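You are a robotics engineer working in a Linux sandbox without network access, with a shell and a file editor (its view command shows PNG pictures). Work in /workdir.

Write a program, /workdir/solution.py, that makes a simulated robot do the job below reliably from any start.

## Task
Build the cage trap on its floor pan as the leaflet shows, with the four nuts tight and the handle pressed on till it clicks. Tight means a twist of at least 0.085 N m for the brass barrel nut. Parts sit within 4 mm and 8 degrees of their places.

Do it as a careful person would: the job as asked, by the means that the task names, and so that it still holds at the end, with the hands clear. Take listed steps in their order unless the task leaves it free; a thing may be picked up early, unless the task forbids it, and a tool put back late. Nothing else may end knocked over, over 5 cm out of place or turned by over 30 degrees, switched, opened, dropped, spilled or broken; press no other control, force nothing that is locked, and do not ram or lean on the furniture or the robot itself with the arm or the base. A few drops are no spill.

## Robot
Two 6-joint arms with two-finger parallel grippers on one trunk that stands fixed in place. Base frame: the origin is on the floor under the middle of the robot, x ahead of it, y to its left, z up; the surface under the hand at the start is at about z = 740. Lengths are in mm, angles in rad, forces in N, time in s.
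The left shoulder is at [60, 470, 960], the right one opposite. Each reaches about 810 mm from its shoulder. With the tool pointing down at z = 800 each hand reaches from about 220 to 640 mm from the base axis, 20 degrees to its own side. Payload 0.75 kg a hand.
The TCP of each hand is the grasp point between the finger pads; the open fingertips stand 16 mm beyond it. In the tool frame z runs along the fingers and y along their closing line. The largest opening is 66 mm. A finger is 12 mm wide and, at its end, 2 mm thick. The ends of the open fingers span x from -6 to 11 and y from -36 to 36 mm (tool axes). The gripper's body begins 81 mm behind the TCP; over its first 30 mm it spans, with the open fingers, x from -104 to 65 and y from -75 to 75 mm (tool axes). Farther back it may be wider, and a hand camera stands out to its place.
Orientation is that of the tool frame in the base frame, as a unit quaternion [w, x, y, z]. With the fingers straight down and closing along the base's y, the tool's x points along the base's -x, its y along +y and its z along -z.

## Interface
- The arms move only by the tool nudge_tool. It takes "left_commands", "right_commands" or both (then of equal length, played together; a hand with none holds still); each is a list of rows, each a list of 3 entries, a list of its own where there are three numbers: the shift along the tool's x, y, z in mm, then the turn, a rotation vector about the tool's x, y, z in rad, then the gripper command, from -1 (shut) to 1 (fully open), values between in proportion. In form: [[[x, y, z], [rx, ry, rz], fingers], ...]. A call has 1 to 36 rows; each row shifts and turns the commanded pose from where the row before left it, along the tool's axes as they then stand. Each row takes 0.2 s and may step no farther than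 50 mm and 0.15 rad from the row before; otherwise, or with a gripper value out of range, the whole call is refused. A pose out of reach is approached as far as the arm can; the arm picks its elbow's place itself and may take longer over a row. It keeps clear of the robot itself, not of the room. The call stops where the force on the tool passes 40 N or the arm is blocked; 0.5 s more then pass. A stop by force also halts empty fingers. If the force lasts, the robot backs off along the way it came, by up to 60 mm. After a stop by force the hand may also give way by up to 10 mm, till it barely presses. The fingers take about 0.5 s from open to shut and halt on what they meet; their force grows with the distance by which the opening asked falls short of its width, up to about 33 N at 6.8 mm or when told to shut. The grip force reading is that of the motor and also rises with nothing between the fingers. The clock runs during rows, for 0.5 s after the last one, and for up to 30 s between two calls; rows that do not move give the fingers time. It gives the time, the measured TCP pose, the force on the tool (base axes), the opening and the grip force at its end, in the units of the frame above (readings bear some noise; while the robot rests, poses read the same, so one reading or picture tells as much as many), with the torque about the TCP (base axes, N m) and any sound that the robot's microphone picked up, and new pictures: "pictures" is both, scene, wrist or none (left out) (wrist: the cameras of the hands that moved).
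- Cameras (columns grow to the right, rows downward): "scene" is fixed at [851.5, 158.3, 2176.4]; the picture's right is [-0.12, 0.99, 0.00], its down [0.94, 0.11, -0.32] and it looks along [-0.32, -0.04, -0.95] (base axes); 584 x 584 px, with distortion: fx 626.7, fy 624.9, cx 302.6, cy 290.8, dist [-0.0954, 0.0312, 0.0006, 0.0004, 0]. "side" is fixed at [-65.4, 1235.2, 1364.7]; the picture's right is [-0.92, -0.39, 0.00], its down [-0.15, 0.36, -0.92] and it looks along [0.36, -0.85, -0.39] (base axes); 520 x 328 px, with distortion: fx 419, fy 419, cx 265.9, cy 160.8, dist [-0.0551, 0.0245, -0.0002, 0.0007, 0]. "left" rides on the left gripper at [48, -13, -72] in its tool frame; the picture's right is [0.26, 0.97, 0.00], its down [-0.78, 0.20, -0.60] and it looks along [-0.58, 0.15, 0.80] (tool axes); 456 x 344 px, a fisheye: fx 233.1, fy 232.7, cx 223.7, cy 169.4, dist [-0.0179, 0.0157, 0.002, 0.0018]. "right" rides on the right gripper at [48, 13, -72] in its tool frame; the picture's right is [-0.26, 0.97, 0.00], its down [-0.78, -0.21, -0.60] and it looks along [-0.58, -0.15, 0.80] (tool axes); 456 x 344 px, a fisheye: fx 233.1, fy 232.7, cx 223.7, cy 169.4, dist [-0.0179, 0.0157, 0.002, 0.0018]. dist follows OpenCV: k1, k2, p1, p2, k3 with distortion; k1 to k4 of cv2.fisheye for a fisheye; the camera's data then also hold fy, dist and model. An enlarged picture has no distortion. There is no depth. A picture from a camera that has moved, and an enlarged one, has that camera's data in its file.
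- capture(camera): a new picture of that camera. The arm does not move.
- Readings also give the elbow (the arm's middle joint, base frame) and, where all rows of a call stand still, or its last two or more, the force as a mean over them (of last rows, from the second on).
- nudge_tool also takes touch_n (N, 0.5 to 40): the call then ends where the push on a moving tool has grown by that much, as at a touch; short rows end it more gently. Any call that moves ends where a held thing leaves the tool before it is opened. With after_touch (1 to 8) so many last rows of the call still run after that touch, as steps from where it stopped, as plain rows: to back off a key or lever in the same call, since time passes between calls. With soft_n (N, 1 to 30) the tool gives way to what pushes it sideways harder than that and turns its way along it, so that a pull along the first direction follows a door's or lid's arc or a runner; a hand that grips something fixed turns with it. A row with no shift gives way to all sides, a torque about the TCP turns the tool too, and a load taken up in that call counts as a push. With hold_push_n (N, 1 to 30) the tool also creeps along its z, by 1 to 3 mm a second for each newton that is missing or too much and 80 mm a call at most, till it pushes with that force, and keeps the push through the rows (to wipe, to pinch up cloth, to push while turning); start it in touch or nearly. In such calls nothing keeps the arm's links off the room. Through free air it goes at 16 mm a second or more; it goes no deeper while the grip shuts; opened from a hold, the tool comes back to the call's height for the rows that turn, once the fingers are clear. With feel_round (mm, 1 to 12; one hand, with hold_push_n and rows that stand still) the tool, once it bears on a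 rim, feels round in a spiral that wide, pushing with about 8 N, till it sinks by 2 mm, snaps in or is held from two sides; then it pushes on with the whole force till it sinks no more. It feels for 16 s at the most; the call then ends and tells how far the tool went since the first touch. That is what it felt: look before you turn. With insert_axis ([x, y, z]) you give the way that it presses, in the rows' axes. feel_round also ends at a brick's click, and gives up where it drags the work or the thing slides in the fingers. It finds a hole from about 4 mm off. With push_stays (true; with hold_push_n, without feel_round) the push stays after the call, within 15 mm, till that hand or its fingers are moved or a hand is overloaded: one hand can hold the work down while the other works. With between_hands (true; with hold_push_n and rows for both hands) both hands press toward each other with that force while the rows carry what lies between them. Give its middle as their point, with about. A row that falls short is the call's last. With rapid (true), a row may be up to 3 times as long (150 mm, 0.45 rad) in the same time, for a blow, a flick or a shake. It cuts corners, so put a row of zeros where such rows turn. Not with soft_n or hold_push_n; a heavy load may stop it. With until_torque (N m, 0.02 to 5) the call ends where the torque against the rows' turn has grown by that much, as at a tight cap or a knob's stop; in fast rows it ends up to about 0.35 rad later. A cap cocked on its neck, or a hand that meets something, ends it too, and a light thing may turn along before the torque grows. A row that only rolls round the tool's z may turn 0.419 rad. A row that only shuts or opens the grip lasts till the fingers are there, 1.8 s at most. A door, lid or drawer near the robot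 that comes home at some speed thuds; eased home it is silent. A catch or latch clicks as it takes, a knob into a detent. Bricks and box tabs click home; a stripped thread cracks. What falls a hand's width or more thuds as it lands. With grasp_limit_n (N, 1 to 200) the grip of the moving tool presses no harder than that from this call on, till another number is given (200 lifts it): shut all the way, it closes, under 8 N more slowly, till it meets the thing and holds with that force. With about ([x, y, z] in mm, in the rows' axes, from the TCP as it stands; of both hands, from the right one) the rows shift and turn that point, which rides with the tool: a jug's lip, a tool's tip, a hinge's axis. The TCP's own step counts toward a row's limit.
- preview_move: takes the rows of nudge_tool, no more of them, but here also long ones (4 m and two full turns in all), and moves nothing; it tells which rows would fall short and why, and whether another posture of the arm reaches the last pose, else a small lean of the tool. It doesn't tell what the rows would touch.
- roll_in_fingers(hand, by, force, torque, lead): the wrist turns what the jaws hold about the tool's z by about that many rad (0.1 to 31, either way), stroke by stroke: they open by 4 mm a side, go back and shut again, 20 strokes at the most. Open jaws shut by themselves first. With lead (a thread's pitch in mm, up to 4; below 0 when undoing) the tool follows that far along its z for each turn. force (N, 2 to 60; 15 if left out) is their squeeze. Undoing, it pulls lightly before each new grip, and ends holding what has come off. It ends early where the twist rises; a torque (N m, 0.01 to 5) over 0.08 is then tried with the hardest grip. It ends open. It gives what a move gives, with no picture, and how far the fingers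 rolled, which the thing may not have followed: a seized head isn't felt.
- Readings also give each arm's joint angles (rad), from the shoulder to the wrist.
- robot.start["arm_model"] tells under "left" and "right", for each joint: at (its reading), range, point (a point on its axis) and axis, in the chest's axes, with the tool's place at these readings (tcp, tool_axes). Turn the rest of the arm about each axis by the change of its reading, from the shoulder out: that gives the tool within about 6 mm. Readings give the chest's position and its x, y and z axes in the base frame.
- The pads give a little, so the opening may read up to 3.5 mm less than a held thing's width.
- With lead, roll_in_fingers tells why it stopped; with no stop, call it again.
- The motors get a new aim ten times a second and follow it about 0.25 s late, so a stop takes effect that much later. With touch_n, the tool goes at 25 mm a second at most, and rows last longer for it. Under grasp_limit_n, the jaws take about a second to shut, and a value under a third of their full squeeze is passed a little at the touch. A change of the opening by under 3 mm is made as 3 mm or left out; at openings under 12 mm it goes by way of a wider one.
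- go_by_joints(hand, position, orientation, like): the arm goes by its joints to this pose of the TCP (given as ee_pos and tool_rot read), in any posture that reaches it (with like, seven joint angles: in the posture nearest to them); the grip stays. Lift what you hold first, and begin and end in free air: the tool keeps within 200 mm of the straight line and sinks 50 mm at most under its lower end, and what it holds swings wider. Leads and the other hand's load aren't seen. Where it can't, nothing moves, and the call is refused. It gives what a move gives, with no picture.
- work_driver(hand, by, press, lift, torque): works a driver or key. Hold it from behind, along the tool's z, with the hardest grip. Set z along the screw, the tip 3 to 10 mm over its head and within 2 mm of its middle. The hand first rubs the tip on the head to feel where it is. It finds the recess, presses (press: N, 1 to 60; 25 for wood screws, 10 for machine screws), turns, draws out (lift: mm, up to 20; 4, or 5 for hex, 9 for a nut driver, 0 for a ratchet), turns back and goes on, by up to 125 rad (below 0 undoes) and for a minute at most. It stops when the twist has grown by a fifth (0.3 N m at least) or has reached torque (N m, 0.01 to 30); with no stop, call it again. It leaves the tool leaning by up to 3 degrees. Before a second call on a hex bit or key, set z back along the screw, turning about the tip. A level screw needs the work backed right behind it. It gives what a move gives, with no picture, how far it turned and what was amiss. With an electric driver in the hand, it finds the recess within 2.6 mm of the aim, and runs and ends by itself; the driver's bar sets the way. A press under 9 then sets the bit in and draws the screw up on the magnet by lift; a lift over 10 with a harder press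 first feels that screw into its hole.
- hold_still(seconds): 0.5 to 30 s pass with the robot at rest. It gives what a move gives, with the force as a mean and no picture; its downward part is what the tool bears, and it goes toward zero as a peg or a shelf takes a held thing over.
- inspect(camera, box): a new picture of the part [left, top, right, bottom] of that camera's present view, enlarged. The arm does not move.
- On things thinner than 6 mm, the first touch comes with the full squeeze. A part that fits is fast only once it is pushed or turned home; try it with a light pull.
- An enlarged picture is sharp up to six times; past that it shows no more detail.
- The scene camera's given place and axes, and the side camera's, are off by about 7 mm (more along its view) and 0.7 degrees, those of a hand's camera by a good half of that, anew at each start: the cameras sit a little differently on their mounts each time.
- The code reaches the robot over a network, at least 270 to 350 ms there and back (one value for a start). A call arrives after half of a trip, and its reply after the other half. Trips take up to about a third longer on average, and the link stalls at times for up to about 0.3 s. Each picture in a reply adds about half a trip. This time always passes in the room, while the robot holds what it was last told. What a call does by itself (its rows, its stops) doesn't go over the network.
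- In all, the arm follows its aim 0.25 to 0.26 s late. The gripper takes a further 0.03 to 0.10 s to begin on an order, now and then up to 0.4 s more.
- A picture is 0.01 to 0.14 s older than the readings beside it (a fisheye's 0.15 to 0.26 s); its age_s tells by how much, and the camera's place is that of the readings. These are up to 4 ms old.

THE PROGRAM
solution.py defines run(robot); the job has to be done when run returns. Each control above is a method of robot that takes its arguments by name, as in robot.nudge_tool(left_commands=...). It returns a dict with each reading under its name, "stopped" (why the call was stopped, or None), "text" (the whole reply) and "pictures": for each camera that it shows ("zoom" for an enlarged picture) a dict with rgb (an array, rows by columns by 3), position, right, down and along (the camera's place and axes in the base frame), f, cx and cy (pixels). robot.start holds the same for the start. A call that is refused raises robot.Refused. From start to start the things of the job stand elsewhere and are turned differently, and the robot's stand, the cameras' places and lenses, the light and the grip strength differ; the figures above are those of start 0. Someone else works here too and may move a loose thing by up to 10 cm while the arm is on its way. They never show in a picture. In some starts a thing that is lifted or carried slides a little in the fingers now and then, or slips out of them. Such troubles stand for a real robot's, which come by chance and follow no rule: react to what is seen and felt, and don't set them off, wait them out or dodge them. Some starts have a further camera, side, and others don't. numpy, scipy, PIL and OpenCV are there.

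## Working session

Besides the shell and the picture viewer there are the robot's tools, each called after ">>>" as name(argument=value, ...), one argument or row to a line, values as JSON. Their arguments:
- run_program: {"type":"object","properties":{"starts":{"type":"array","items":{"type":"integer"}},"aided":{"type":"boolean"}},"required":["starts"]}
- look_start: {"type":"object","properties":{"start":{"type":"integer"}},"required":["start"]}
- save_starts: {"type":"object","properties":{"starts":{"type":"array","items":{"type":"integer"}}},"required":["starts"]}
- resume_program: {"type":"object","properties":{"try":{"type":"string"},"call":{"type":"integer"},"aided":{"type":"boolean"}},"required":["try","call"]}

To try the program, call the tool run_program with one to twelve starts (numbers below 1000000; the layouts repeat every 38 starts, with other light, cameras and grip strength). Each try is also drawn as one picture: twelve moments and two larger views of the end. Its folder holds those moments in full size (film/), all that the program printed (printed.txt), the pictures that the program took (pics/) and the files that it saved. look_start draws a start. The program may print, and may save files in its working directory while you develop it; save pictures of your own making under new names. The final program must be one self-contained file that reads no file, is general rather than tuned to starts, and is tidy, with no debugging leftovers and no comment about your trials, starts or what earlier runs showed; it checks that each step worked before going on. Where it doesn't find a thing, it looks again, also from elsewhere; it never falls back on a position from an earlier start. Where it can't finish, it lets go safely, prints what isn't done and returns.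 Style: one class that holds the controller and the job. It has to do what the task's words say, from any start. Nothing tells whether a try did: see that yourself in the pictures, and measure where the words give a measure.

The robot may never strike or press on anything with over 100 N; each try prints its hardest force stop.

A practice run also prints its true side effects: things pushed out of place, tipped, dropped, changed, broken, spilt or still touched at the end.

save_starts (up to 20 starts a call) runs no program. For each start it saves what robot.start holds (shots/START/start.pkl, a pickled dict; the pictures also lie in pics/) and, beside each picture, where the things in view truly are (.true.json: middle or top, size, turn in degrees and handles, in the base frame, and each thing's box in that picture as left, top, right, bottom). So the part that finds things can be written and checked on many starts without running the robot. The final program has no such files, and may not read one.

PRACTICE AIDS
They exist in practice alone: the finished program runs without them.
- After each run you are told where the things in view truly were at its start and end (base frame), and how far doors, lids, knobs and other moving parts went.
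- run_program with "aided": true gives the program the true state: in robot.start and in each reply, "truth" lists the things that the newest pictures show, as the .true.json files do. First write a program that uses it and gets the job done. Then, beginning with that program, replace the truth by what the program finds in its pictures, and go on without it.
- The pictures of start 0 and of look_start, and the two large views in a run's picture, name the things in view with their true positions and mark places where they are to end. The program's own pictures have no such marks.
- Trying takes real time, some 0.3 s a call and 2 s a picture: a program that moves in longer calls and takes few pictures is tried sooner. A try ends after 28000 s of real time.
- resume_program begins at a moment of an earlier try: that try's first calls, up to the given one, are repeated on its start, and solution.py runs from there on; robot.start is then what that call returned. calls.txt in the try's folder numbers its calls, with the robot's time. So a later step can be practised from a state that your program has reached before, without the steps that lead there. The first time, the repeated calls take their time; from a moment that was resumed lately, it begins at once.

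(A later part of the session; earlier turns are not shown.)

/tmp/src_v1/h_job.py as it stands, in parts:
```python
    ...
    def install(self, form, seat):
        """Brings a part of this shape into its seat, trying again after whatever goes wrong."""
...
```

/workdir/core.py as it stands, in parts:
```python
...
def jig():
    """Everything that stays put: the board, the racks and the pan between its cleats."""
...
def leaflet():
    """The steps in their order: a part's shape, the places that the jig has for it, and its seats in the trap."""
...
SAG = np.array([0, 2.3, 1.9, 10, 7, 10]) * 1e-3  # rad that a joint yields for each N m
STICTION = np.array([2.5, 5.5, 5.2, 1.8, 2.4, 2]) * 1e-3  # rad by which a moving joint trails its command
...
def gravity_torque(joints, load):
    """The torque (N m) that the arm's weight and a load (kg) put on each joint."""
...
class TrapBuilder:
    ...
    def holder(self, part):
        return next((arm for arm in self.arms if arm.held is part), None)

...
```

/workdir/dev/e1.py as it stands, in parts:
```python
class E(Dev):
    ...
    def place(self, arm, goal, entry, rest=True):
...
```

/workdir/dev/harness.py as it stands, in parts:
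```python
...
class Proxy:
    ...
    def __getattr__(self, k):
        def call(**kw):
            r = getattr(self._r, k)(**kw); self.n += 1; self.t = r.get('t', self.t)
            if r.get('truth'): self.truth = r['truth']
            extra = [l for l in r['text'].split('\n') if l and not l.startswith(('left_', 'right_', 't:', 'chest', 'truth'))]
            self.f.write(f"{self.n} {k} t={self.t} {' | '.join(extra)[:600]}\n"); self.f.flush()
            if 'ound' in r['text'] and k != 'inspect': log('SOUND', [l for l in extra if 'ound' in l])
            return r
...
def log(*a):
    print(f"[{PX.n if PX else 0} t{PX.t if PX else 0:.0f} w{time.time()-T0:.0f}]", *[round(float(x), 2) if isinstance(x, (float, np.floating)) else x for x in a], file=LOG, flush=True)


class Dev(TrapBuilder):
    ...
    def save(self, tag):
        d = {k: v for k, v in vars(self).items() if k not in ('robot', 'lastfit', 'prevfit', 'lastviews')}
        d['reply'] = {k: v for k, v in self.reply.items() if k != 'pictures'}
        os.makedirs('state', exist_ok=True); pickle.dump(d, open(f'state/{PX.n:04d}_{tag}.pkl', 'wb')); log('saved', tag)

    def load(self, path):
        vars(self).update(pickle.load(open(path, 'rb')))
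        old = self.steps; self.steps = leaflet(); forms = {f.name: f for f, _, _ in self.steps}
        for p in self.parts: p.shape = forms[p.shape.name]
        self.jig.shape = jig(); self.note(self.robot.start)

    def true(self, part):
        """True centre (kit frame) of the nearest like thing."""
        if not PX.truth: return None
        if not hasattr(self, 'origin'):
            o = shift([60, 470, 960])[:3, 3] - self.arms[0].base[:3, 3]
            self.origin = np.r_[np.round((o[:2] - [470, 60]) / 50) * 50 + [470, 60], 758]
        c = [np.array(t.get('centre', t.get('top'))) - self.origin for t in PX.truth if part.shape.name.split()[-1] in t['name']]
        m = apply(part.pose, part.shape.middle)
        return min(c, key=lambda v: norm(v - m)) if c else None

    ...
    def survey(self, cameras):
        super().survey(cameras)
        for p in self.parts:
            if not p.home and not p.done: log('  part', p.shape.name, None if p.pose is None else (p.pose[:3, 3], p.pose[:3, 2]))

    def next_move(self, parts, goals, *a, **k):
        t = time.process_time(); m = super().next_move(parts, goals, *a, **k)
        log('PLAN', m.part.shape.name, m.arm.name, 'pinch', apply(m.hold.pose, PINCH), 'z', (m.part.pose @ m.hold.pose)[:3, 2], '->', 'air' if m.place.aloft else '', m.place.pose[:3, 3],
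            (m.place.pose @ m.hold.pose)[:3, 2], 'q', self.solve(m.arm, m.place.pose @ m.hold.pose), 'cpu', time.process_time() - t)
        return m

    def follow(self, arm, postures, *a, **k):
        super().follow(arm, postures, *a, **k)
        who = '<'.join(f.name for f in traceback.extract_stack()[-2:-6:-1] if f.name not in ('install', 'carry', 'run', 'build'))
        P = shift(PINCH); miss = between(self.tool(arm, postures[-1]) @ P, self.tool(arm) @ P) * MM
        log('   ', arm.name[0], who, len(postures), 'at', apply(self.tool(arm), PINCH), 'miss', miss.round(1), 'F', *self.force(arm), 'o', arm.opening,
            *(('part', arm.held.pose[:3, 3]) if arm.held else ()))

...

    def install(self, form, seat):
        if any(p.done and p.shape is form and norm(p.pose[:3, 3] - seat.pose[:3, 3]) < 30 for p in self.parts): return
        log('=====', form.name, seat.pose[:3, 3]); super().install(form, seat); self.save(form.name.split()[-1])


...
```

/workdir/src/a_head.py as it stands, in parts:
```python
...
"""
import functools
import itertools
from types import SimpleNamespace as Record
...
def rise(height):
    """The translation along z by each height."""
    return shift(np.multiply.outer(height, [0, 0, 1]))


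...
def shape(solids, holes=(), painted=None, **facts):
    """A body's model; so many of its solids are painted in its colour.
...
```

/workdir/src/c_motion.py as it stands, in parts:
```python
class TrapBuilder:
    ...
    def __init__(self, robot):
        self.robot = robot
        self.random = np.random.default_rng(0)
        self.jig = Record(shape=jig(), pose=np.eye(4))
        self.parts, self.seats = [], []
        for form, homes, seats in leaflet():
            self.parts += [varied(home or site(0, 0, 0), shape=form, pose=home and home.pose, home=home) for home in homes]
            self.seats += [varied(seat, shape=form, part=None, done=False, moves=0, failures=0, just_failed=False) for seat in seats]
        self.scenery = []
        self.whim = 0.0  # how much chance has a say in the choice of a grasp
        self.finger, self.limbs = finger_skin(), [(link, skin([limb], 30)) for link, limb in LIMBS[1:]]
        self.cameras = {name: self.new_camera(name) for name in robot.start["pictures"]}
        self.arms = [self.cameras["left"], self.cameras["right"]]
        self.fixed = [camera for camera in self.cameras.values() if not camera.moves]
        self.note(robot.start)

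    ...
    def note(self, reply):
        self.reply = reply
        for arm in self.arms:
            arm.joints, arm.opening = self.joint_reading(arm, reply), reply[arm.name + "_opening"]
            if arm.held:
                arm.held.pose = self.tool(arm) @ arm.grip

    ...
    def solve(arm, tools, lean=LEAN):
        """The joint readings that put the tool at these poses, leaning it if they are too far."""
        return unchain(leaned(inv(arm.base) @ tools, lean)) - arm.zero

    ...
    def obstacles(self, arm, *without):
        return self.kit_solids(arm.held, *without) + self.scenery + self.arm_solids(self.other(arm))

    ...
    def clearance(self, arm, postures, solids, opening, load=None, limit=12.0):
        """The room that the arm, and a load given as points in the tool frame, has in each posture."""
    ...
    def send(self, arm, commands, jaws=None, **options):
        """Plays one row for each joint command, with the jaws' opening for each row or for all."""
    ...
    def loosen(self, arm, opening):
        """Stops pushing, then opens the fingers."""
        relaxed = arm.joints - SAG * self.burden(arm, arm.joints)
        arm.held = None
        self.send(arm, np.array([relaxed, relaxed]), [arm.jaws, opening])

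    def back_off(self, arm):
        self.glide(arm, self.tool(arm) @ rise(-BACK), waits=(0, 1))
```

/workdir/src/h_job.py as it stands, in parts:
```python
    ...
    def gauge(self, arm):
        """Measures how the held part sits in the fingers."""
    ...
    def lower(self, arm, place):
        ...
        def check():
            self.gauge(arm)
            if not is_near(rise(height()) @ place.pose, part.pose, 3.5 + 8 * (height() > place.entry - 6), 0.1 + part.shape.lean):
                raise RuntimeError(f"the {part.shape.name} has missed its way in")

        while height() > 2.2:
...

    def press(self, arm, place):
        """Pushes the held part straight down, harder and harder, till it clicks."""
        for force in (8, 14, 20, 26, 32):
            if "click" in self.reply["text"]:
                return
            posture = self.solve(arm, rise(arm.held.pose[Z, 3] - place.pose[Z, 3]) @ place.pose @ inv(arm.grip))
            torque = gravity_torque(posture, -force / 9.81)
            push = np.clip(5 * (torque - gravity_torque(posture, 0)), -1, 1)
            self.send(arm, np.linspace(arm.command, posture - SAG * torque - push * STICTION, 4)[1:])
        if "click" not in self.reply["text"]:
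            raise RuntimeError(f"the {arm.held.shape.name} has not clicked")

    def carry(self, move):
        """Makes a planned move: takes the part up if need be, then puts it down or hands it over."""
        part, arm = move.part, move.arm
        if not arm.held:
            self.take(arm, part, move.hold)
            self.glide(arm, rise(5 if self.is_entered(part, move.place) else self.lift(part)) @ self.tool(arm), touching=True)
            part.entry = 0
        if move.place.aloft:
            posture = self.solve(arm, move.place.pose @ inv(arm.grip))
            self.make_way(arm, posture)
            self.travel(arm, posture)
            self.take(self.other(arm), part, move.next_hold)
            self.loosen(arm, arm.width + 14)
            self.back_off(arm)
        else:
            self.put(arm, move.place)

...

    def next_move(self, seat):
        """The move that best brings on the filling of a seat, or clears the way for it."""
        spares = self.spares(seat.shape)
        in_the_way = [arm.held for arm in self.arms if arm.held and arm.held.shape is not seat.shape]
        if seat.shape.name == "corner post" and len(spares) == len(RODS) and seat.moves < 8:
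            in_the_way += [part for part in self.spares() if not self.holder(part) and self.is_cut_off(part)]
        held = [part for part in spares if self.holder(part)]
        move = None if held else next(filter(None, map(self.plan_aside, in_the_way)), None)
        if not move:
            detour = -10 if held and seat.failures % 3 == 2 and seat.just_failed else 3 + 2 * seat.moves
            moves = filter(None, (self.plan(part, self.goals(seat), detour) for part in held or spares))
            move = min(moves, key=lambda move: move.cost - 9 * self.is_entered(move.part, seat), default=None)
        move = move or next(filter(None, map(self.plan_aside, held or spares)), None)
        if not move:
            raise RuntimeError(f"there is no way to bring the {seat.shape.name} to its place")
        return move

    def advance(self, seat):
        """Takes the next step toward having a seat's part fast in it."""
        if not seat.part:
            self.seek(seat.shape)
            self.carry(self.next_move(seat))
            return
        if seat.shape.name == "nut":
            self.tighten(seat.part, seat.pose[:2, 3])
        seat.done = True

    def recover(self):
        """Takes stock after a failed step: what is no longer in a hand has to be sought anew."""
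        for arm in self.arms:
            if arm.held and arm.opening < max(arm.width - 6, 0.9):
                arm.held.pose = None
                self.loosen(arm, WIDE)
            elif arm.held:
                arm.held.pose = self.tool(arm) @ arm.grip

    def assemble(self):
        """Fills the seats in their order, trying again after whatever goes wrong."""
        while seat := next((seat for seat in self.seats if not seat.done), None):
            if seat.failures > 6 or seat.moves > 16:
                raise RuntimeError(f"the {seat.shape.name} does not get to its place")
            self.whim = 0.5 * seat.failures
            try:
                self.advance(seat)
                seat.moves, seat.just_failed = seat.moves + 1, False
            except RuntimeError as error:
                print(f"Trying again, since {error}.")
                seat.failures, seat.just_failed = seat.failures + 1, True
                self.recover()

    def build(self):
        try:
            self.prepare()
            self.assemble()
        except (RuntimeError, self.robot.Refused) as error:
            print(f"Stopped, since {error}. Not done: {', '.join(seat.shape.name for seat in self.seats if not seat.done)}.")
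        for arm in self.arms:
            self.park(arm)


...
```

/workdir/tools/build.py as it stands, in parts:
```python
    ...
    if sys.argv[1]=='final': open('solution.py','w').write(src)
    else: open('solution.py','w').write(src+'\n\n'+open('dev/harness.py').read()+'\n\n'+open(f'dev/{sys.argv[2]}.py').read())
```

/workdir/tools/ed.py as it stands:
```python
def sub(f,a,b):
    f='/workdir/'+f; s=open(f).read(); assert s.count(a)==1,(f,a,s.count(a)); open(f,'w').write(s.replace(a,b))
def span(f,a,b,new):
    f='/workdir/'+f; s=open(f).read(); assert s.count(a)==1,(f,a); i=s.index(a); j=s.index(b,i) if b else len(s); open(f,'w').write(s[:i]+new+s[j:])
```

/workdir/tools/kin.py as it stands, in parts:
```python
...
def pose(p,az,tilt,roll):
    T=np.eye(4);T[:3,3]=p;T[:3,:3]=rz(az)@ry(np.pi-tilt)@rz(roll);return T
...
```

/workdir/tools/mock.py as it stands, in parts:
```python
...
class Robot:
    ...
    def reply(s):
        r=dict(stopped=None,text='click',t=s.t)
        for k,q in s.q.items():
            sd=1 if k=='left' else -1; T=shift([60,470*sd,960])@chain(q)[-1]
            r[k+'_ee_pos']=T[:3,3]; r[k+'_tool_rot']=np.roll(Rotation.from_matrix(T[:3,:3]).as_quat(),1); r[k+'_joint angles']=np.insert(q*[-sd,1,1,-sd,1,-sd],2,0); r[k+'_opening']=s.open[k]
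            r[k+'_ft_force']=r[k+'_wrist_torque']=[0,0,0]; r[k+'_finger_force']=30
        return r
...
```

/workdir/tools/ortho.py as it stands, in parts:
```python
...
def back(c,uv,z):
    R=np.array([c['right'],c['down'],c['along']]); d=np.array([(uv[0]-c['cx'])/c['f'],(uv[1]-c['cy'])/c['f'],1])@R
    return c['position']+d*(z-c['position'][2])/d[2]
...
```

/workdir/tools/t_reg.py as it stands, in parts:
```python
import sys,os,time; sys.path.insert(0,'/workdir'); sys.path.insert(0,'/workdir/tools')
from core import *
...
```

```bash
cd /workdir && cat > /tmp/e.py <<'EOF'
import sys; sys.path.insert(0,'/workdir/tools')
from ed import *
span('src/h_job.py',"    def press(self, arm, place):","    def carry(",'''    def press(self, arm, place):
        """Pushes the held part straight down, harder and harder, till it clicks."""
        for force in (8, 14, 20, 26, 32):
            if not self.clicked:
                posture = self.solve(arm, rise(arm.held.pose[Z, 3] - place.pose[Z, 3]) @ place.pose @ inv(arm.grip))
                torque = gravity_torque(posture, -force / 9.81)
                push = np.clip(5 * (torque - gravity_torque(posture, 0)), -1, 1)
                with contextlib.suppress(RuntimeError):  # a stop by force may come with the click
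                    self.send(arm, np.linspace(arm.command, posture - SAG * torque - push * STICTION, 4)[1:])
        if not self.clicked:
            raise RuntimeError(f"the {arm.held.shape.name} has not clicked")

''')
sub('src/a_head.py',"import functools\n","import contextlib\nimport functools\n")
sub('src/c_motion.py',"        self.reply = reply\n","        self.reply = reply\n        self.clicked |= \"click\" in reply[\"text\"]\n")
sub('src/c_motion.py',"        self.scenery = []\n","        self.scenery, self.clicked = [], False\n")
sub('src/h_job.py',"        self.gauge(arm)\n        try:\n","        self.gauge(arm)\n        self.clicked = False\n        try:\n")
span('src/h_job.py',"    def recover(self):","    def build(self):",'''    def recover(self):
        """Takes stock after a failed step: what has left a hand has to be sought anew, and empty hands draw back."""
        for arm in self.arms:
            if arm.held and arm.opening < max(arm.width - 6, 0.9):
                lost, arm.held = arm.held, None
                lost.pose, lost.entry = lost.pose if self.holder(lost) else None, 0
            if not arm.held and not arm.jaws:
                self.loosen(arm, arm.opening + 10)
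            if not arm.held and self.clearance(arm, arm.joints, self.obstacles(arm), arm.opening)[0] < 8:
                self.back_off(arm)

    def assemble(self):
        """Fills the seats in their order, trying again after whatever goes wrong."""
        while seat := next((seat for seat in self.seats if not seat.done), None):
            if seat.failures > 6 or seat.moves > 16:
                raise RuntimeError(f"the {seat.shape.name} does not get to its place")
            self.whim = 0.5 * seat.failures
            try:
                self.advance(seat)
                seat.moves, seat.just_failed = seat.moves + 1, False
            except RuntimeError as error:
                print(f"Trying again, since {error}.")
                seat.failures, seat.just_failed = seat.failures + 1, True
                with contextlib.suppress(RuntimeError):
                    self.recover()

''')
H='dev/harness.py'
span(H,"    def load(self, path):","    def true(self",'''    def load(self, path):
        vars(self).update(pickle.load(open(path, 'rb')))
        forms = {f.name: f for f, _, _ in leaflet()}
        for p in self.parts + self.seats: p.shape = forms[p.shape.name]
        for s, new in zip(self.seats, [s for _, _, seats in leaflet() for s in seats]): vars(s).update(vars(new))
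        self.jig.shape = jig(); self.note(self.robot.start)

''')
sub(H,"if not p.home and not p.done:","if not p.home:")
span(H,"    def next_move(self","        log('PLAN'",'''    def next_move(self, seat):
        t = time.process_time(); m = super().next_move(seat)
''')
sub(H,"'cpu', time.process_time() - t)","'drop', m.place.drop, 'cost', m.cost, 'room', m.hold.room, 'cpu', time.process_time() - t)")
sub(H,"not in ('install', 'carry', 'run', 'build')","not in ('advance', 'assemble', 'carry', 'run', 'build')")
span(H,"    def install(self","MM = ",'''    def advance(self, seat):
        if not seat.moves and not seat.failures: log('=====', seat.shape.name, seat.pose[:3, 3])
        super().advance(seat)
        if seat.done: self.save(seat.shape.name.split()[-1])


''')
sub(H,"if 'ound' in r['text'] and k != 'inspect': log('SOUND', [l for l in extra if 'ound' in l])","if k != 'inspect' and (r['stopped'] or any(w in r['text'] for w in ('ound', 'click', 'thud', 'crack'))): log('SOUND', r['stopped'], [l[:200] for l in extra])")
EOF
python3 /tmp/e.py && python3 tools/build.py dev job && cd tools && OMP_NUM_THREADS=1 python3 mock.py 6 && grep -h "stopped\|Sound\|sound" ../runs/015*/replies.txt | cut -c1-250 | head -5; grep -c . ../runs/015_start0/replies.txt; sed -n '100,102p' ../runs/015_start0/replies.txt | cut -c1-300; (OMP_NUM_THREADS=1 nohup python3 mock.py 0 1 2 3 4 5 7 8 9 10 11 12 13 14 15 16 17 18 19 20,150,-50 21,150,-100 22,100,50 23,0,-100 24,0,-150 > /tmp/m1.txt 2>&1 &)
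```

```text
6 (50, 0) OK sim 855 calls 376 pics 141 cpu 17 plan 9 route 3  |trea L |cup L |guar L |post Rdown L,  R,  Rdown L,  R |pane L,  L |pane L |roof Rair L |nut L (l2.4/15),  R (r1.6/38),  R (l5.2/0),  R (r2.7/8) |hand L6.0 |leve R |shut L
400 nudge_tool t=663.9 left joints allow a turn about the tool's z of: [4.887, -1.047] | stops so far: 1 | stopped in row 9 (left hand): the arm was blocked; the commanded pose is now the measured one
86 nudge_tool t=131.8 right joints allow a turn about the tool's z of: [2.618, -3.316] | stops so far: 1, the hardest at 43 N | stopped in row 1 (right hand): the force on the tool passed its limit at 43 N (the readings are from after the stop); the 
189 nudge_tool t=346.6 right joints allow a turn about the tool's z of: [1.92, -4.189] | stops so far: 2, the hardest at 43 N | stopped in row 1 (right hand): the force on the tool passed its limit at 40 N (the readings are from after the stop); the 
198 nudge_tool t=360.8 right joints allow a turn about the tool's z of: [5.585, -0.349] | stops so far: 3, the hardest at 45 N | stopped in row 1 (right hand): the force on the tool passed its limit at 45 N (the readings are from after the stop); the
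159 roll_in_fingers t=302.8 fingers rolled: 0.646 | strokes: 2 | stopped: the twist at the wrist rose to the torque asked for
432
100 inspect t=158.6 4.53 times; it has an f, cx and cy of its own
101 nudge_tool t=161.2 left joints allow a turn about the tool's z of: [2.269, -3.84]
102 nudge_tool t=162.2 left joints allow a turn about the tool's z of: [2.269, -3.84]
```

>>> run_program(
  starts=[0,6,7,15],
  aided=true,
)

```text
start 0: the program ran to its end; ended at 256 s after 161 calls; force stops 0; side effects: tr guard is still touched; picture: runs/017_start0/film.png
truly, at the start (base frame, mm): yellow treadle middle [325.0, 182.0, 778.0], turned -90.0 degrees; orange bait cup middle [330.0, 31.0, 771.0], turned 30.0 degrees; grooved corner post middle [388.0, -143.0, 810.0], turned -90.0 degrees; grooved corner post middle [388.0, -205.0, 810.0], turned -90.0 degrees; grooved corner post middle [388.0, -267.0, 810.0], turned -90.0 degrees; grooved corner post middle [388.0, -329.0, 810.0], turned -90.0 degrees; long green side panel middle [555.0, 360.0, 808.0], turned -90.0 degrees; long green side panel middle [490.0, 360.0, 808.0], turned -90.0 degrees; green end panel middle [365.0, 445.0, 808.0], turned 0.0 degrees; low grey bait guard middle [365.0, 375.0, 789.0], turned 0.0 degrees; red drop shutter middle [365.0, 302.0, 825.0], turned 0.0 degrees; trap roof middle [515.0, -240.0, 786.0], turned -90.0 degrees; blue trigger lever middle [599.0, 102.0, 748.0], turned -88.0 degrees; brass barrel nut middle [273.0, -188.0, 766.0], turned 21.0 degrees; brass barrel nut middle [330.0, -280.0, 766.0], turned 32.0 degrees; brass barrel nut middle [424.0, -306.0, 766.0], turned -177.0 degrees
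truly, at the end (base frame, mm): yellow treadle middle [470.0, 51.0, 773.0], turned -90.0 degrees; orange bait cup middle [468.0, 141.0, 774.0], turned 68.0 degrees; grooved corner post middle [388.0, -143.0, 810.0], turned -90.0 degrees; grooved corner post middle [388.0, -205.0, 810.0], turned -90.0 degrees; grooved corner post middle [388.0, -267.0, 810.0], turned -90.0 degrees; grooved corner post middle [388.0, -329.0, 810.0], turned -90.0 degrees; long green side panel middle [555.0, 360.0, 808.0], turned -90.0 degrees; long green side panel middle [490.0, 360.0, 808.0], turned -90.0 degrees; green end panel middle [365.0, 445.0, 808.0], turned 0.0 degrees; low grey bait guard middle [308.0, 601.0, 972.0], turned -85.0 degrees; red drop shutter middle [365.0, 302.0, 825.0], turned 0.0 degrees; trap roof middle [515.0, -240.0, 786.0], turned -90.0 degrees; blue trigger lever middle [599.0, 102.0, 748.0], turned -88.0 degrees; brass barrel nut middle [273.0, -188.0, 766.0], turned 21.0 degrees; brass barrel nut middle [330.0, -280.0, 766.0], turned 32.0 degrees; brass barrel nut middle [424.0, -306.0, 766.0], turned -177.0 degrees
Trying again, since the bait guard sticks 23 mm above its place.
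Trying again, since there is no way to bring the bait guard to its place.
Trying again, since there is no way to bring the bait guard to its place.
Trying again, since there is no way to bring the bait guard to its place.
Trying again, since there is no way to bring the bait guard to its place.
Trying again, since there is no way to bring the bait guard to its place.
Trying again, since there is no way to bring the bait guard to its place.
Stopped, since the bait guard does not get to its place. Not done: bait guard, corner post, corner post, corner post, corner post, long panel, long panel, end panel, roof, nut, nut, nut, nut, handle, lever, shutter.

start 6: the program ran to its end; ended at 1488 s after 807 calls; force stops 0; side effects: none; picture: runs/017_start6/film.png
truly, at the start (base frame, mm): yellow treadle middle [375.0, 182.0, 778.0], turned -90.0 degrees; orange bait cup middle [329.0, 26.0, 771.0], turned 85.0 degrees; grooved corner post middle [438.0, -143.0, 810.0], turned -90.0 degrees; grooved corner post middle [438.0, -205.0, 810.0], turned -90.0 degrees; grooved corner post middle [438.0, -267.0, 810.0], turned -90.0 degrees; grooved corner post middle [438.0, -329.0, 810.0], turned -90.0 degrees; long green side panel middle [605.0, 360.0, 808.0], turned -90.0 degrees; long green side panel middle [540.0, 360.0, 808.0], turned -90.0 degrees; green end panel middle [415.0, 445.0, 808.0], turned 0.0 degrees; low grey bait guard middle [415.0, 375.0, 789.0], turned 0.0 degrees; red drop shutter middle [415.0, 302.0, 825.0], turned 0.0 degrees; trap roof middle [565.0, -240.0, 786.0], turned -90.0 degrees; blue trigger lever middle [402.0, 74.0, 766.0], turned 39.0 degrees; brass barrel nut middle [343.0, -143.0, 766.0], turned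 48.0 degrees; brass barrel nut middle [359.0, -266.0, 766.0], turned 180.0 degrees; brass barrel nut middle [477.0, -350.0, 766.0], turned 14.0 degrees
truly, at the end (base frame, mm): yellow treadle middle [520.0, 51.0, 773.0], turned -90.0 degrees; orange bait cup middle [521.0, 140.0, 774.0], turned 143.0 degrees; grooved corner post middle [570.0, 165.0, 813.0], turned -180.0 degrees; grooved corner post middle [472.0, 166.0, 813.0], turned -90.0 degrees; grooved corner post middle [470.0, -48.0, 813.0], turned -1.0 degrees; grooved corner post middle [568.0, -49.0, 813.0], turned 88.0 degrees; long green side panel middle [468.0, 58.0, 815.0], turned -91.0 degrees; long green side panel middle [573.0, 58.0, 815.0], turned -90.0 degrees; green end panel middle [521.0, 168.0, 815.0], turned 0.0 degrees; low grey bait guard middle [521.0, 111.0, 792.0], turned 180.0 degrees; red drop shutter middle [415.0, 300.0, 825.0], turned 0.0 degrees; trap roof middle [519.0, 58.0, 882.0], turned -90.0 degrees; blue trigger lever middle [402.0, 74.0, 766.0], turned 39.0 degrees; brass barrel nut middle [573.0, 169.0, 877.0], turned 95.0 degrees; brass barrel nut middle [571.0, -51.0, 877.0], turned -90.0 degrees; brass barrel nut middle [477.0, -350.0, 766.0], turned 14.0 degrees
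Trying again, since the long panel has shifted.
Trying again, since the long panel sticks 25 mm above its place.
Trying again, since the long panel has missed its way in.
Trying again, since the long panel has missed its way in.
Trying again, since the left arm has no free way.
Trying again, since the nut has shifted.
Trying again, since the nut has shifted.
Trying again, since the right arm was stopped: stopped in row 5 (right hand): the held thing left the tool; the commanded pose is now the measured one.
Trying again, since the right arm was stopped: stopped in row 5 (right hand): the held thing left the tool; the commanded pose is now the measured one.
Trying again, since the right arm was stopped: stopped in row 5 (right hand): the held thing left the tool; the commanded pose is now the measured one.
Trying again, since the right arm was stopped: stopped in row 5 (right hand): the held thing left the tool; the commanded pose is now the measured one.
Trying again, since the right arm was stopped: stopped in row 5 (right hand): the held thing left the tool; the commanded pose is now the measured one.
Stopped, since the nut does not get to its place. Not done: nut, nut, nut, handle, lever, shutter.

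start 7: the program ran to its end; ended at 296 s after 175 calls; force stops 3, the hardest at 43 N; side effects: none; picture: runs/017_start7/film.png
truly, at the start (base frame, mm): yellow treadle middle [325.0, 132.0, 778.0], turned -90.0 degrees; orange bait cup middle [404.0, -150.0, 771.0], turned 176.0 degrees; grooved corner post middle [388.0, -193.0, 810.0], turned -90.0 degrees; grooved corner post middle [388.0, -255.0, 810.0], turned -90.0 degrees; grooved corner post middle [388.0, -317.0, 810.0], turned -90.0 degrees; grooved corner post middle [388.0, -379.0, 810.0], turned -90.0 degrees; long green side panel middle [555.0, 310.0, 808.0], turned -90.0 degrees; long green side panel middle [490.0, 310.0, 808.0], turned -90.0 degrees; green end panel middle [365.0, 395.0, 808.0], turned 0.0 degrees; low grey bait guard middle [365.0, 325.0, 789.0], turned 0.0 degrees; red drop shutter middle [365.0, 252.0, 825.0], turned 0.0 degrees; trap roof middle [515.0, -290.0, 786.0], turned -90.0 degrees; blue trigger lever middle [288.0, -39.0, 766.0], turned 66.0 degrees; brass barrel nut middle [397.0, -427.0, 766.0], turned -166.0 degrees; brass barrel nut middle [421.0, -329.0, 766.0], turned 170.0 degrees; brass barrel nut middle [349.0, -258.0, 766.0], turned 59.0 degrees
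truly, at the end (base frame, mm): yellow treadle middle [471.0, 3.0, 773.0], turned -90.0 degrees; orange bait cup middle [415.0, -305.0, 775.0], turned 4.0 degrees; grooved corner post middle [388.0, -194.0, 810.0], turned -91.0 degrees; grooved corner post middle [388.0, -255.0, 810.0], turned -90.0 degrees; grooved corner post middle [388.0, -317.0, 810.0], turned -90.0 degrees; grooved corner post middle [388.0, -379.0, 810.0], turned -90.0 degrees; long green side panel middle [555.0, 310.0, 808.0], turned -90.0 degrees; long green side panel middle [490.0, 310.0, 808.0], turned -90.0 degrees; green end panel middle [365.0, 395.0, 808.0], turned 0.0 degrees; low grey bait guard middle [365.0, 325.0, 789.0], turned 0.0 degrees; red drop shutter middle [365.0, 252.0, 825.0], turned 0.0 degrees; trap roof middle [515.0, -290.0, 786.0], turned -90.0 degrees; blue trigger lever middle [288.0, -39.0, 766.0], turned 66.0 degrees; brass barrel nut middle [397.0, -427.0, 766.0], turned -166.0 degrees; brass barrel nut middle [349.0, -258.0, 766.0], turned 59.0 degrees; brass barrel nut middle [340.0, -365.0, 766.0], turned 161.0 degrees
Trying again, since the right arm was stopped: stopped in row 1 (right hand): the force on the tool passed its limit at 43 N (the readings are from after the stop); the commanded pose is now the measured one.
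Trying again, since the right hand shut to 0.0 mm instead of 3 mm.
Trying again, since the bait cup is not where it was.
Trying again, since the right arm was stopped: stopped in row 1 (right hand): the force on the tool passed its limit at 42 N (the readings are from after the stop); the commanded pose is now the measured one.
Trying again, since the right arm was stopped: stopped in row 1 (right hand): the force on the tool passed its limit at 40 N (the readings are from after the stop); the commanded pose is now the measured one.
Trying again, since the bait cup has shifted.
Trying again, since the right hand shut to 0.0 mm instead of 3 mm.
Stopped, since the bait cup does not get to its place. Not done: bait cup, bait guard, corner post, corner post, corner post, corner post, long panel, long panel, end panel, roof, nut, nut, nut, nut, handle, lever, shutter.

start 15: the program ran to its end; ended at 1602 s after 903 calls; force stops 0; side effects: tr handle is still touched; picture: runs/017_start15/film.png
truly, at the start (base frame, mm): yellow treadle middle [325.0, 182.0, 778.0], turned -90.0 degrees; orange bait cup middle [589.0, 101.0, 771.0], turned 55.0 degrees; grooved corner post middle [388.0, -143.0, 810.0], turned -90.0 degrees; grooved corner post middle [388.0, -205.0, 810.0], turned -90.0 degrees; grooved corner post middle [388.0, -267.0, 810.0], turned -90.0 degrees; grooved corner post middle [388.0, -329.0, 810.0], turned -90.0 degrees; long green side panel middle [555.0, 360.0, 808.0], turned -90.0 degrees; long green side panel middle [490.0, 360.0, 808.0], turned -90.0 degrees; green end panel middle [365.0, 445.0, 808.0], turned 0.0 degrees; low grey bait guard middle [365.0, 375.0, 789.0], turned 0.0 degrees; red drop shutter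 middle [365.0, 302.0, 825.0], turned 0.0 degrees; trap roof middle [515.0, -240.0, 786.0], turned -90.0 degrees; blue trigger lever middle [282.0, 321.0, 766.0], turned -80.0 degrees; brass barrel nut middle [355.0, -73.0, 766.0], turned 13.0 degrees; brass barrel nut middle [297.0, -314.0, 766.0], turned 47.0 degrees; brass barrel nut middle [346.0, -346.0, 766.0], turned 36.0 degrees
truly, at the end (base frame, mm): yellow treadle middle [469.0, 52.0, 773.0], turned -90.0 degrees; orange bait cup middle [469.0, 141.0, 774.0], turned 160.0 degrees; grooved corner post middle [519.0, 167.0, 813.0], turned 179.0 degrees; grooved corner post middle [420.0, -48.0, 813.0], turned -1.0 degrees; grooved corner post middle [518.0, -48.0, 813.0], turned 89.0 degrees; grooved corner post middle [420.0, 167.0, 813.0], turned -91.0 degrees; long green side panel middle [417.0, 59.0, 815.0], turned -90.0 degrees; long green side panel middle [521.0, 60.0, 815.0], turned -90.0 degrees; green end panel middle [469.0, 171.0, 815.0], turned 0.0 degrees; low grey bait guard middle [469.0, 111.0, 792.0], turned 180.0 degrees; red drop shutter middle [365.0, 300.0, 825.0], turned 0.0 degrees; trap roof middle [468.0, 59.0, 882.0], turned -90.0 degrees; blue trigger lever middle [282.0, 321.0, 766.0], turned -81.0 degrees; brass barrel nut middle [521.0, 170.0, 877.0], turned 33.0 degrees; brass barrel nut middle [417.0, -50.0, 877.0], turned -134.0 degrees; brass barrel nut middle [521.0, -50.0, 877.0], turned 133.0 degrees
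Trying again, since the right arm was stopped: stopped in row 6 (right hand): the held thing left the tool; the commanded pose is now the measured one.
Trying again, since the handle has not clicked.
Trying again, since the handle has not clicked.
Trying again, since the handle has not clicked.
Trying again, since the handle has not clicked.
Trying again, since the handle has not clicked.
Trying again, since the handle has not clicked.
Trying again, since the handle has not clicked.
Stopped, since the handle does not get to its place. Not done: handle, lever, shutter.
```

```bash
cd /workdir; cat > tools/lg.sh <<'EOF'
#!/bin/bash
# lg.sh RUN FROM TO [m]  : log lines between calls; m = with motion lines
awk -v a=$2 -v b=$3 '{n=substr($1,2)+0} n>=a&&n<=b' /workdir/runs/$1/log.txt | { [ -z "$4" ] && grep -v "]     " || cat; } | sed 's/  */ /g; s/\[ /[/g; s/ \]/]/g; s/ w[0-9]*\]/]/; s/\. / /g; s/\.\]/]/g' | cut -c1-${W:-210}
EOF
chmod +x tools/lg.sh; tools/lg.sh 017_start0 110 142 m
```

```text
[110 t173] l traverse<travel<take 8 at [-68.71 314.74 94.24] miss [-0.3 -0.3 -0.1 2.3 0.3 -5.1] F [0.1 0.3 1.4] [0.05 0.08 0.01] o 23.1
[111 t173] observe take bait guard True match 0.82 0.7 200 step [0.79 -0.45 0.89 -2.86 -3.68 8.8] at [-104.21 314.55 31.89] true [-105 315 31]
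[112 t175] l glide<take 3 at [-74.38 315.14 70.8] miss [-0.1 0.2 -0.3 -1.5 0.3 -1.4] F [-0.2 0.5 1.6] [0.01 0.08 -0.01] o 23.1
[113 t177] l glide<take 4 at [-79.87 315.52 46.83] miss [0.8 0.7 -0.1 -3 0.5 2] F [-0.2 0.7 1.9] [0.03 0.1 0] o 23.1
[114 t178] shut left (3, 200) 1.9 32.6 F [-0.4 1.1 2.8] [-0.01 -0.12 -0.05]
[115 t180] l glide 4 at [-80.23 315.98 77.09] miss [-0.3 0.6 -0.2 1.8 -1 -3.6] F [0.1 -0.9 -2.5] [-0.01 -0.11 0.05] o 1.9 part [-104.33 315.63 31.62]
[116 t186] l traverse<travel<put 28 at [-25.41 52.22 76.4] miss [-1.1 0.2 -1 0.8 2.9 -1.4] F [0.4 -0.7 0.8] [0.07 0.04 0.03] o 1.9 part [-1.23 52.22 30.97]
[118 t186] observe <genexpr> bait guard False match 0.39 0.42 514 step [0 0 0 0 0 0] at [-1.14 52.19 61.97] true [-7 52 46]
[122 t186] observe <genexpr> bait guard True match 0.48 0.48 748 step [11.81 3.75 -5.21 -8.08 3.04 38.14] at [10.67 55.95 56.76] true [-7 53 45]
[123 t192] l glide<offer<put 4 at [-37.13 51.24 72.5] miss [3.2 1.9 2.1 -4.5 -4.3 11.7] F [2.2 -2.6 0] [0.09 0.06 0.13] o 1.9 part [5.9 54.16 28.31]
[124 t193] l settle<offer<put 1 at [-37.29 50.84 72.26] miss [3.1 1.5 1.9 -4.1 -7.4 7.1] F [1.5 -0.7 7.9] [0.16 0.01 0.18] o 1.9 part [5.89 53.59 28.2]
[125 t194] l settle<offer<put 1 at [-37.18 50.64 72.35] miss [3.2 1.3 2 -0.7 -6.2 1.3] F [0.7 4 6.1] [0.06 -0.24 0.08] o 1.9 part [5.96 53.28 28.25]
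[126 t195] l settle<offer<put 1 at [-37.33 50.56 72.33] miss [3 1.2 2 -0.4 -4.9 0.2] F [2.9 1.6 9.9] [0.13 -0.29 0.11] o 1.9 part [5.76 53.16 28.18]
[127 t196] l settle<offer<put 1 at [-37.51 50.55 72.23] miss [2.9 1.2 1.9 -0.2 -4.6 0.1] F [2.6 1.5 12.4] [0.14 -0.2 0.08] o 1.9 part [5.57 53.16 28.06]
[128 t198] l offer<put 8 at [-30.57 47.55 71.18] miss [6.1 -1.8 13.6 -14.7 -26.3 4.7] F [-4.9 6.9 18.2] [0.3 -0.31 0.09] o 2.2 part [7.39 49.62 22.52]
[129 t200] l glide<lower<put 3 at [-30.74 50.39 70.99] miss [5.9 1 4.9 -10.4 -15.1 10.3] F [2.2 0.2 12.6] [0.07 -0.35 0.14] o 1.9 part [6.66 52.87 21.91]
[131 t200] observe <genexpr> bait guard True match 0.45 0.41 416 step [-0.07 0.35 1.3 0.64 14.82 -6.35] at [6.12 53.55 54.21] true [-11 51 42]
[132 t204] l feel_round<lower<put 13 at [-32.16 50.86 71.68] miss [4.5 2.1 3.5 -1.9 -5.3 12.3] F [3.9 -2.7 -0.7] [0.11 -0.06 0.01] o 1.9 part [4.68 54.5 23.91]
[133 t206] l glide<lower<put 3 at [-31.91 50.17 71.45] miss [4.7 1.5 5.6 -7 -12.6 6.5] F [0 -0.4 11.1] [0.19 0.16 0.13] o 1.9 part [5.3 53.36 23.94]
[135 t206] observe <genexpr> bait guard True match 0.49 0.63 435 step [5.42 0.37 2 23.04 11.71 -6.77] at [10.33 53.95 56.94] true [-12 51 42]
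[136 t210] l feel_round<lower<put 13 at [-37.33 51.04 72.42] miss [5.3 3.1 4 -5.4 -8 12.6] F [-2.3 3.4 6.8] [0.17 0 0.07] o 1.9 part [5.57 55.4 27.24]
[137 t212] l glide<lower<put 3 at [-36.83 50.26 72.28] miss [5.8 2.3 5.5 -6.8 -13 10.9] F [-0.9 2.1 8.7] [0.17 0.07 0.06] o 1.9 part [6.3 54.49 27.3]
[139 t212] observe <genexpr> bait guard True match 0.45 0.46 537 step [0.12 -0.18 -1.45 13.06 12.29 -9.44] at [6.02 54.51 56.86] true [-16 51 44]
[140 t217] l feel_round<lower<put 13 at [-36.93 51.41 72.15] miss [5.7 3.6 2.6 -1.2 -7.4 14.7] F [4.4 -2.9 1.3] [0.16 -0.04 0.05] o 1.9 part [5.96 56.21 25.78]
[141 t218] l glide<lower<put 3 at [-36.75 50.86 71.91] miss [5.9 3.1 5.4 -4.7 -10.7 11.3] F [-0.8 4.2 11.6] [0.19 0.01 0.04] o 1.9 part [6.32 55.36 25.66]
```

```bash
cd /workdir && ls runs/017_start0/dbg | tail -12; python3 - <<'EOF'
import cv2,glob,numpy as np
a=cv2.imread(glob.glob('/workdir/runs/017_start0/dbg/0122*')[0]); cv2.imwrite('/tmp/a.png',a)
EOF
```

```text
0100_026_<genexpr>.jpg
0109_027_put.jpg
0111_028_take.jpg
0118_029_<genexpr>.jpg
0122_030_<genexpr>.jpg
0131_031_<genexpr>.jpg
0135_032_<genexpr>.jpg
0139_033_<genexpr>.jpg
0143_034_<genexpr>.jpg
0147_035_<genexpr>.jpg
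0151_036_<genexpr>.jpg
0155_037_<genexpr>.jpg
```

View /tmp/a.png

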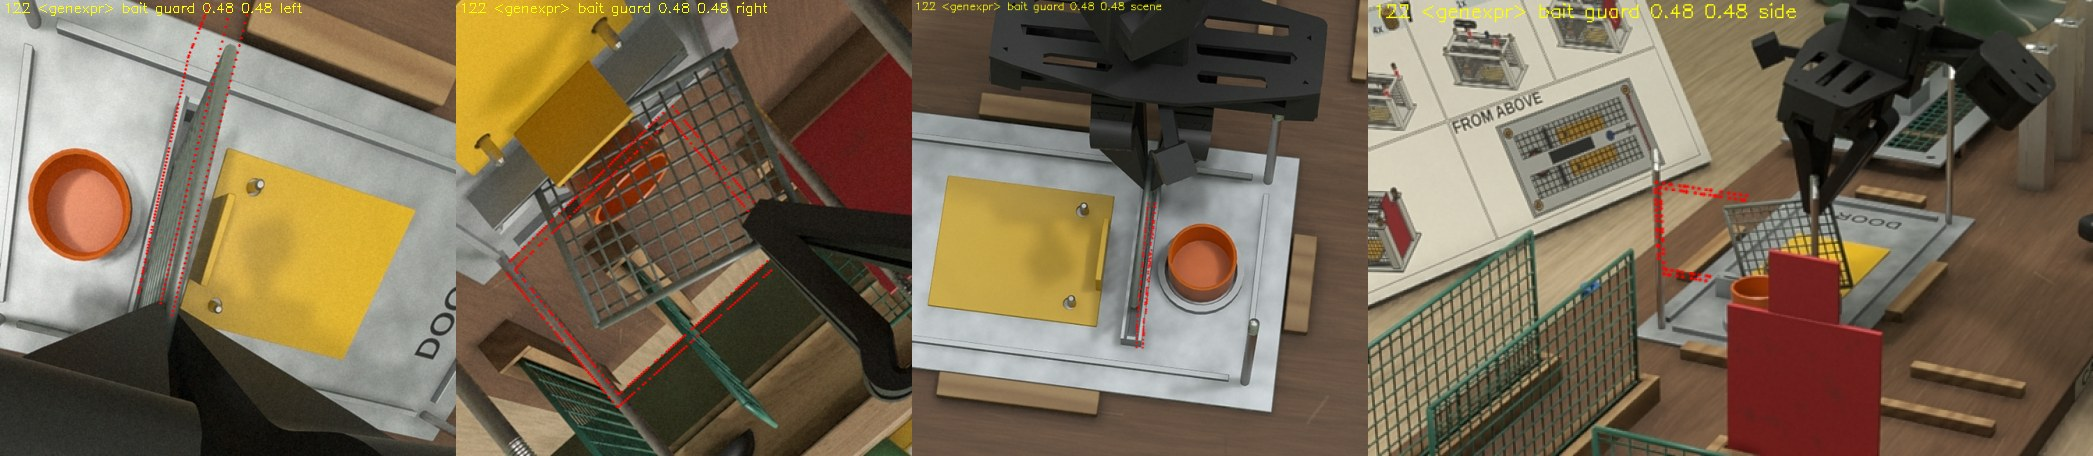

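```bash
cd /workdir && ls runs/017_start0 runs/017_start0/pics | head -30 | tr '\n' ' '; sed -n '118,120p' runs/017_start0/calls.txt | cut -c1-300; du -sh runs/017_start6 runs; df -h . | tail -1; tools/lg.sh 017_start7 84 130 m
```

```text
runs/017_start0: calls.txt dbg film film.png log.txt pics printed.txt replies.txt solution.py state  runs/017_start0/pics: 000_left.json 000_left.png 000_right.json 000_right.png 000_scene.json 000_scene.png 000_side.json 000_side.png 004_zoom.json 004_zoom.png 007_zoom.json 007_zoom.png 009_zoom.json 009_zoom.png 012_zoom.json 012_zoom.png 014_zoom.json 118 187.2 s inspect
119 188.1 s inspect
120 188.5 s inspect
154M	runs/017_start6
2.2G	runs
/dev/vda        252G  4.0G   78G   5% /
[84 t145] r traverse<watch<put 10 at [-10.08 -208.38 200.69] miss [-1.7 -0.7 -0.3 2.2 3.8 3.9] F [-3.4 -2.3 -0.1] [-0.04 0.02 0.08] o 66.1
[86 t145] observe <genexpr> treadle True match 0.84 0.78 525 step [0.06 -0.11 1.14 -0.97 3.27 -1.71] at [-1.14 -5.58 39.61] true [-1 -6 39]
[87 t148] l glide<offer<put 3 at [-10.35 34.01 24.98] miss [-1.5 0.9 -2.6 7 8.9 -4.1] F [-3.6 4 0.7] [0.02 0.06 0.02] o 2.0 part [-1.79 -6.55 14.07]
[88 t149] l settle<offer<put 1 at [-8.72 33.6 28.32] miss [0.1 0.5 0.8 -0.3 -4.2 3.5] F [4.2 -3.6 -1.7] [0.04 0.03 0.02] o 2.0 part [0.29 -6.96 17.82]
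[89 t150] l glide<lower<put 2 at [-8.45 32.86 23.6] miss [0.4 -0.2 1.2 -2 -1.6 3] F [-3.4 3.9 0.4] [0.02 -0.01 0.01] o 2.0 part [0.52 -7.73 13.15]
[90 t152] l glide<lower<put 2 at [-9.27 33.67 15.63] miss [-0.4 0.6 -2.1 1.3 1.9 1.7] F [-1.4 1.3 0.6] [-0.05 -0.03 0.05] o 2.0 part [-0.39 -6.9 5.01]
[92 t155] l glide<back_off<put 5 at [-10.19 35.17 63.9] miss [-0.5 0.9 0 0.8 1.2 3.7] F [1.4 -1.2 -1.6] [-0.07 -0.07 -0.01] o 13.0
[94 t155] observe put treadle True match 0.78 0.79 684 step [-0.04 -0.02 0.29 -2.08 -0.25 2.87] at [-0.04 -7.52 15.29] true [0 -7 15]
[94 t155] saved treadle
[94 t155] ===== bait cup [0 82 3]
[94 t155] PLAN bait cup right pinch [0 16 19] z [0.45 -0.44 -0.77] -> [0 82 3] [0.43 0.43 -0.79] q [0.94 1.02 0.94 -0.16 0.52 0.31] drop 0 cost 4.67 room 0 cpu 0.68
[95 t162] r traverse<travel<take 17 at [-99.41 -151.41 57.26] miss [0.5 -2.3 -1 -7 2.6 0.6] F [-2.4 -3.3 0.6] [-0.07 0.01 -0.04] o 23.2
[96 t162] observe take bait cup True match 0.79 0.79 298 step [1.36 -1.26 -0.5 10.63 10.46 8.53] at [-64.55 -161.26 13.08] true [-66 -160 13]
[97 t164] r glide<take 3 at [-86.97 -161.25 40.08] miss [-0 0.7 1.4 8.6 -1.4 -5.3] F [-0.8 0.6 1] [-0.04 0.04 -0.02] o 23.2
[98 t165] r glide<take 4 at [-76.86 -162.75 32.77] miss [-1.1 10 13.7 9.2 -27.7 16.2] F [-5.5 -1.1 19.9] [0 -0.12 -0.08] o 22.5
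[99 t166] r settle<take 1 at [-75.28 -162.53 32.26] miss [0.4 10.2 13.2 14.4 -31.8 19.4] F [-6.7 0.4 29] [0.08 -0.16 -0.01] o 22.3
[100 t168] r settle<take 1 at [-74.58 -162.31 32.05] miss [1.1 10.4 13 15.9 -31.8 22] F [-6.4 1.5 34.4] [0.17 -0.32 0.04] o 22.7
[101 t169] SOUND stopped in row 1 (right hand): the force on the tool passed its limit at 43 N (the readings are from after the stop); the commanded pose is now the measured one ["right joints allow a turn abou
[102 t170] RECOVER RuntimeError: the right arm was stopped: stopped in row 1 (right hand): the force on the tool passed its limit at 43 N (the readings are from after the stop); the commanded pose is now the me
[103 t172] r glide<back_off<recover<recover 5 at [-97.68 -149.69 61.11] miss [0 -7.5 -11.3 -20.6 24.8 -5.7] F [1.2 -0.2 -1.9] [0.08 -0.01 0.06] o 23.2
[103 t172] PLAN bait cup right pinch [0 16 19] z [0.45 -0.43 -0.78] -> [0 82 3] [0.43 0.43 -0.79] q [0.94 1.01 0.98 -0.17 0.49 -2.82] drop 0 cost 4.75 room 0 cpu 0.59
[104 t178] r traverse<travel<take 21 at [-97.2 -150.9 58.17] miss [1 0.3 -0 -2.6 -2.1 -0.3] F [0.6 1.4 0.6] [-0.06 0.02 -0.07] o 23.2
[105 t178] observe take bait cup True match 0.79 0.84 294 step [8.23 3.08 -0.27 2.08 4.65 17.53] at [-56.32 -158.18 12.81] true [-57 -158 13]
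[106 t180] r glide<take 4 at [-79.38 -160.28 38.59] miss [-0.8 -1 0.1 -2.8 0.3 -3.1] F [-0.4 -0.4 2.2] [-0.07 -0.01 -0.06] o 23.2
[107 t182] r glide<take 4 at [-67.93 -159.44 32.52] miss [-0.7 10.4 13.7 12.6 -25.9 17.3] F [-4 -0.5 18.1] [-0.02 -0.19 -0.03] o 22.7
[108 t183] r settle<take 1 at [-67.41 -159.31 31.88] miss [-0.1 10.5 13.1 18.6 -28.1 19.3] F [-5 0.2 23.8] [0.02 -0.29 -0.01] o 22.7
[109 t184] r settle<take 1 at [-66.08 -159.46 31.64] miss [1.2 10.4 12.8 21.7 -29.1 22.1] F [-7.6 -0.8 37.6] [-0.1 -0.66 -0.07] o 22.5
[110 t186] r settle<take 1 at [-65.9 -159.87 31.53] miss [1.4 10 12.7 20.4 -27.6 22.6] F [-3.3 3.8 33.4] [0.16 -0.48 0.09] o 23.4
[111 t187] r settle<take 1 at [-65.79 -160.37 31.45] miss [1.5 9.5 12.6 19.4 -26.1 23.5] F [-4.5 3.9 36.4] [0.22 -0.57 0.21] o 23.8
[114 t192] r glide<back_off<shut<shut 5 at [-99.4 -163.25 34.69] miss [-0.8 -12.6 -13.3 -23.9 41.2 -18.5] F [-0.1 -0.4 -2.1] [0.09 -0.06 0.06] o 13.0
[114 t192] shut right (3, 12) 13.0 0.1 F [-0.1 -0.4 -2.1] [0.09 -0.06 0.06]
[114 t192] RECOVER RuntimeError: the right hand shut to 0.0 mm instead of 3 mm
[114 t192] PLAN bait cup right pinch [0 0 19] z [-0.48 0.1 -0.87] -> [0 82 3] [0.25 0.43 -0.87] q [0.92 1.13 0.66 0.12 0.8 -0.15] drop 0 cost 2.45 room 0 cpu 0.3
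[115 t196] r traverse<travel<take 12 at [-31.81 -164.08 62.69] miss [0.6 -0.8 0.3 -1.9 4.1 -3.1] F [1.7 0 1] [-0.01 0.13 0.02] o 54.0
[116 t196] observe take bait cup False match 0.06 0.07 323 step [0 0 0 0 0 0] at [-56.32 -158.18 12.81] true [-40 -187 16]
[120 t196] observe take bait cup False match 0.06 0.11 495 step [0 0 0 0 0 0] at [-56.32 -158.18 12.81] true [-40 -187 16]
[120 t196] RECOVER RuntimeError: the bait cup is not where it was
[121 t204] l traverse<travel<park<seek 16 at [-160.89 533.06 247.55] miss [-0.7 0.1 -1.4 11.8 7.1 4.8] F [2.9 0.7 0.6] [-0.03 0.08 -0.01] o 66.1
[122 t207] r traverse<travel<park<seek 12 at [-161.92 -534.41 248.82] miss [-1.7 -1.4 -0.2 2.3 -3.2 4] F [2.7 -0.6 0.4] [0.04 0.08 0] o 66.1
[125 t207] register scene True match 0.78 3179 step [-1.04 0.79 -0.86 -0.64 -0.9 -0.05] moved [0.71 -0.54 0.59 0.43 0.61 0.05]
[128 t207] register left True match 0.76 2098 step [0.06 0.01 0.19 0.07 0.43 0.13] moved [-0.03 0 -0.1 -0.04 -0.2 -0.05]
```

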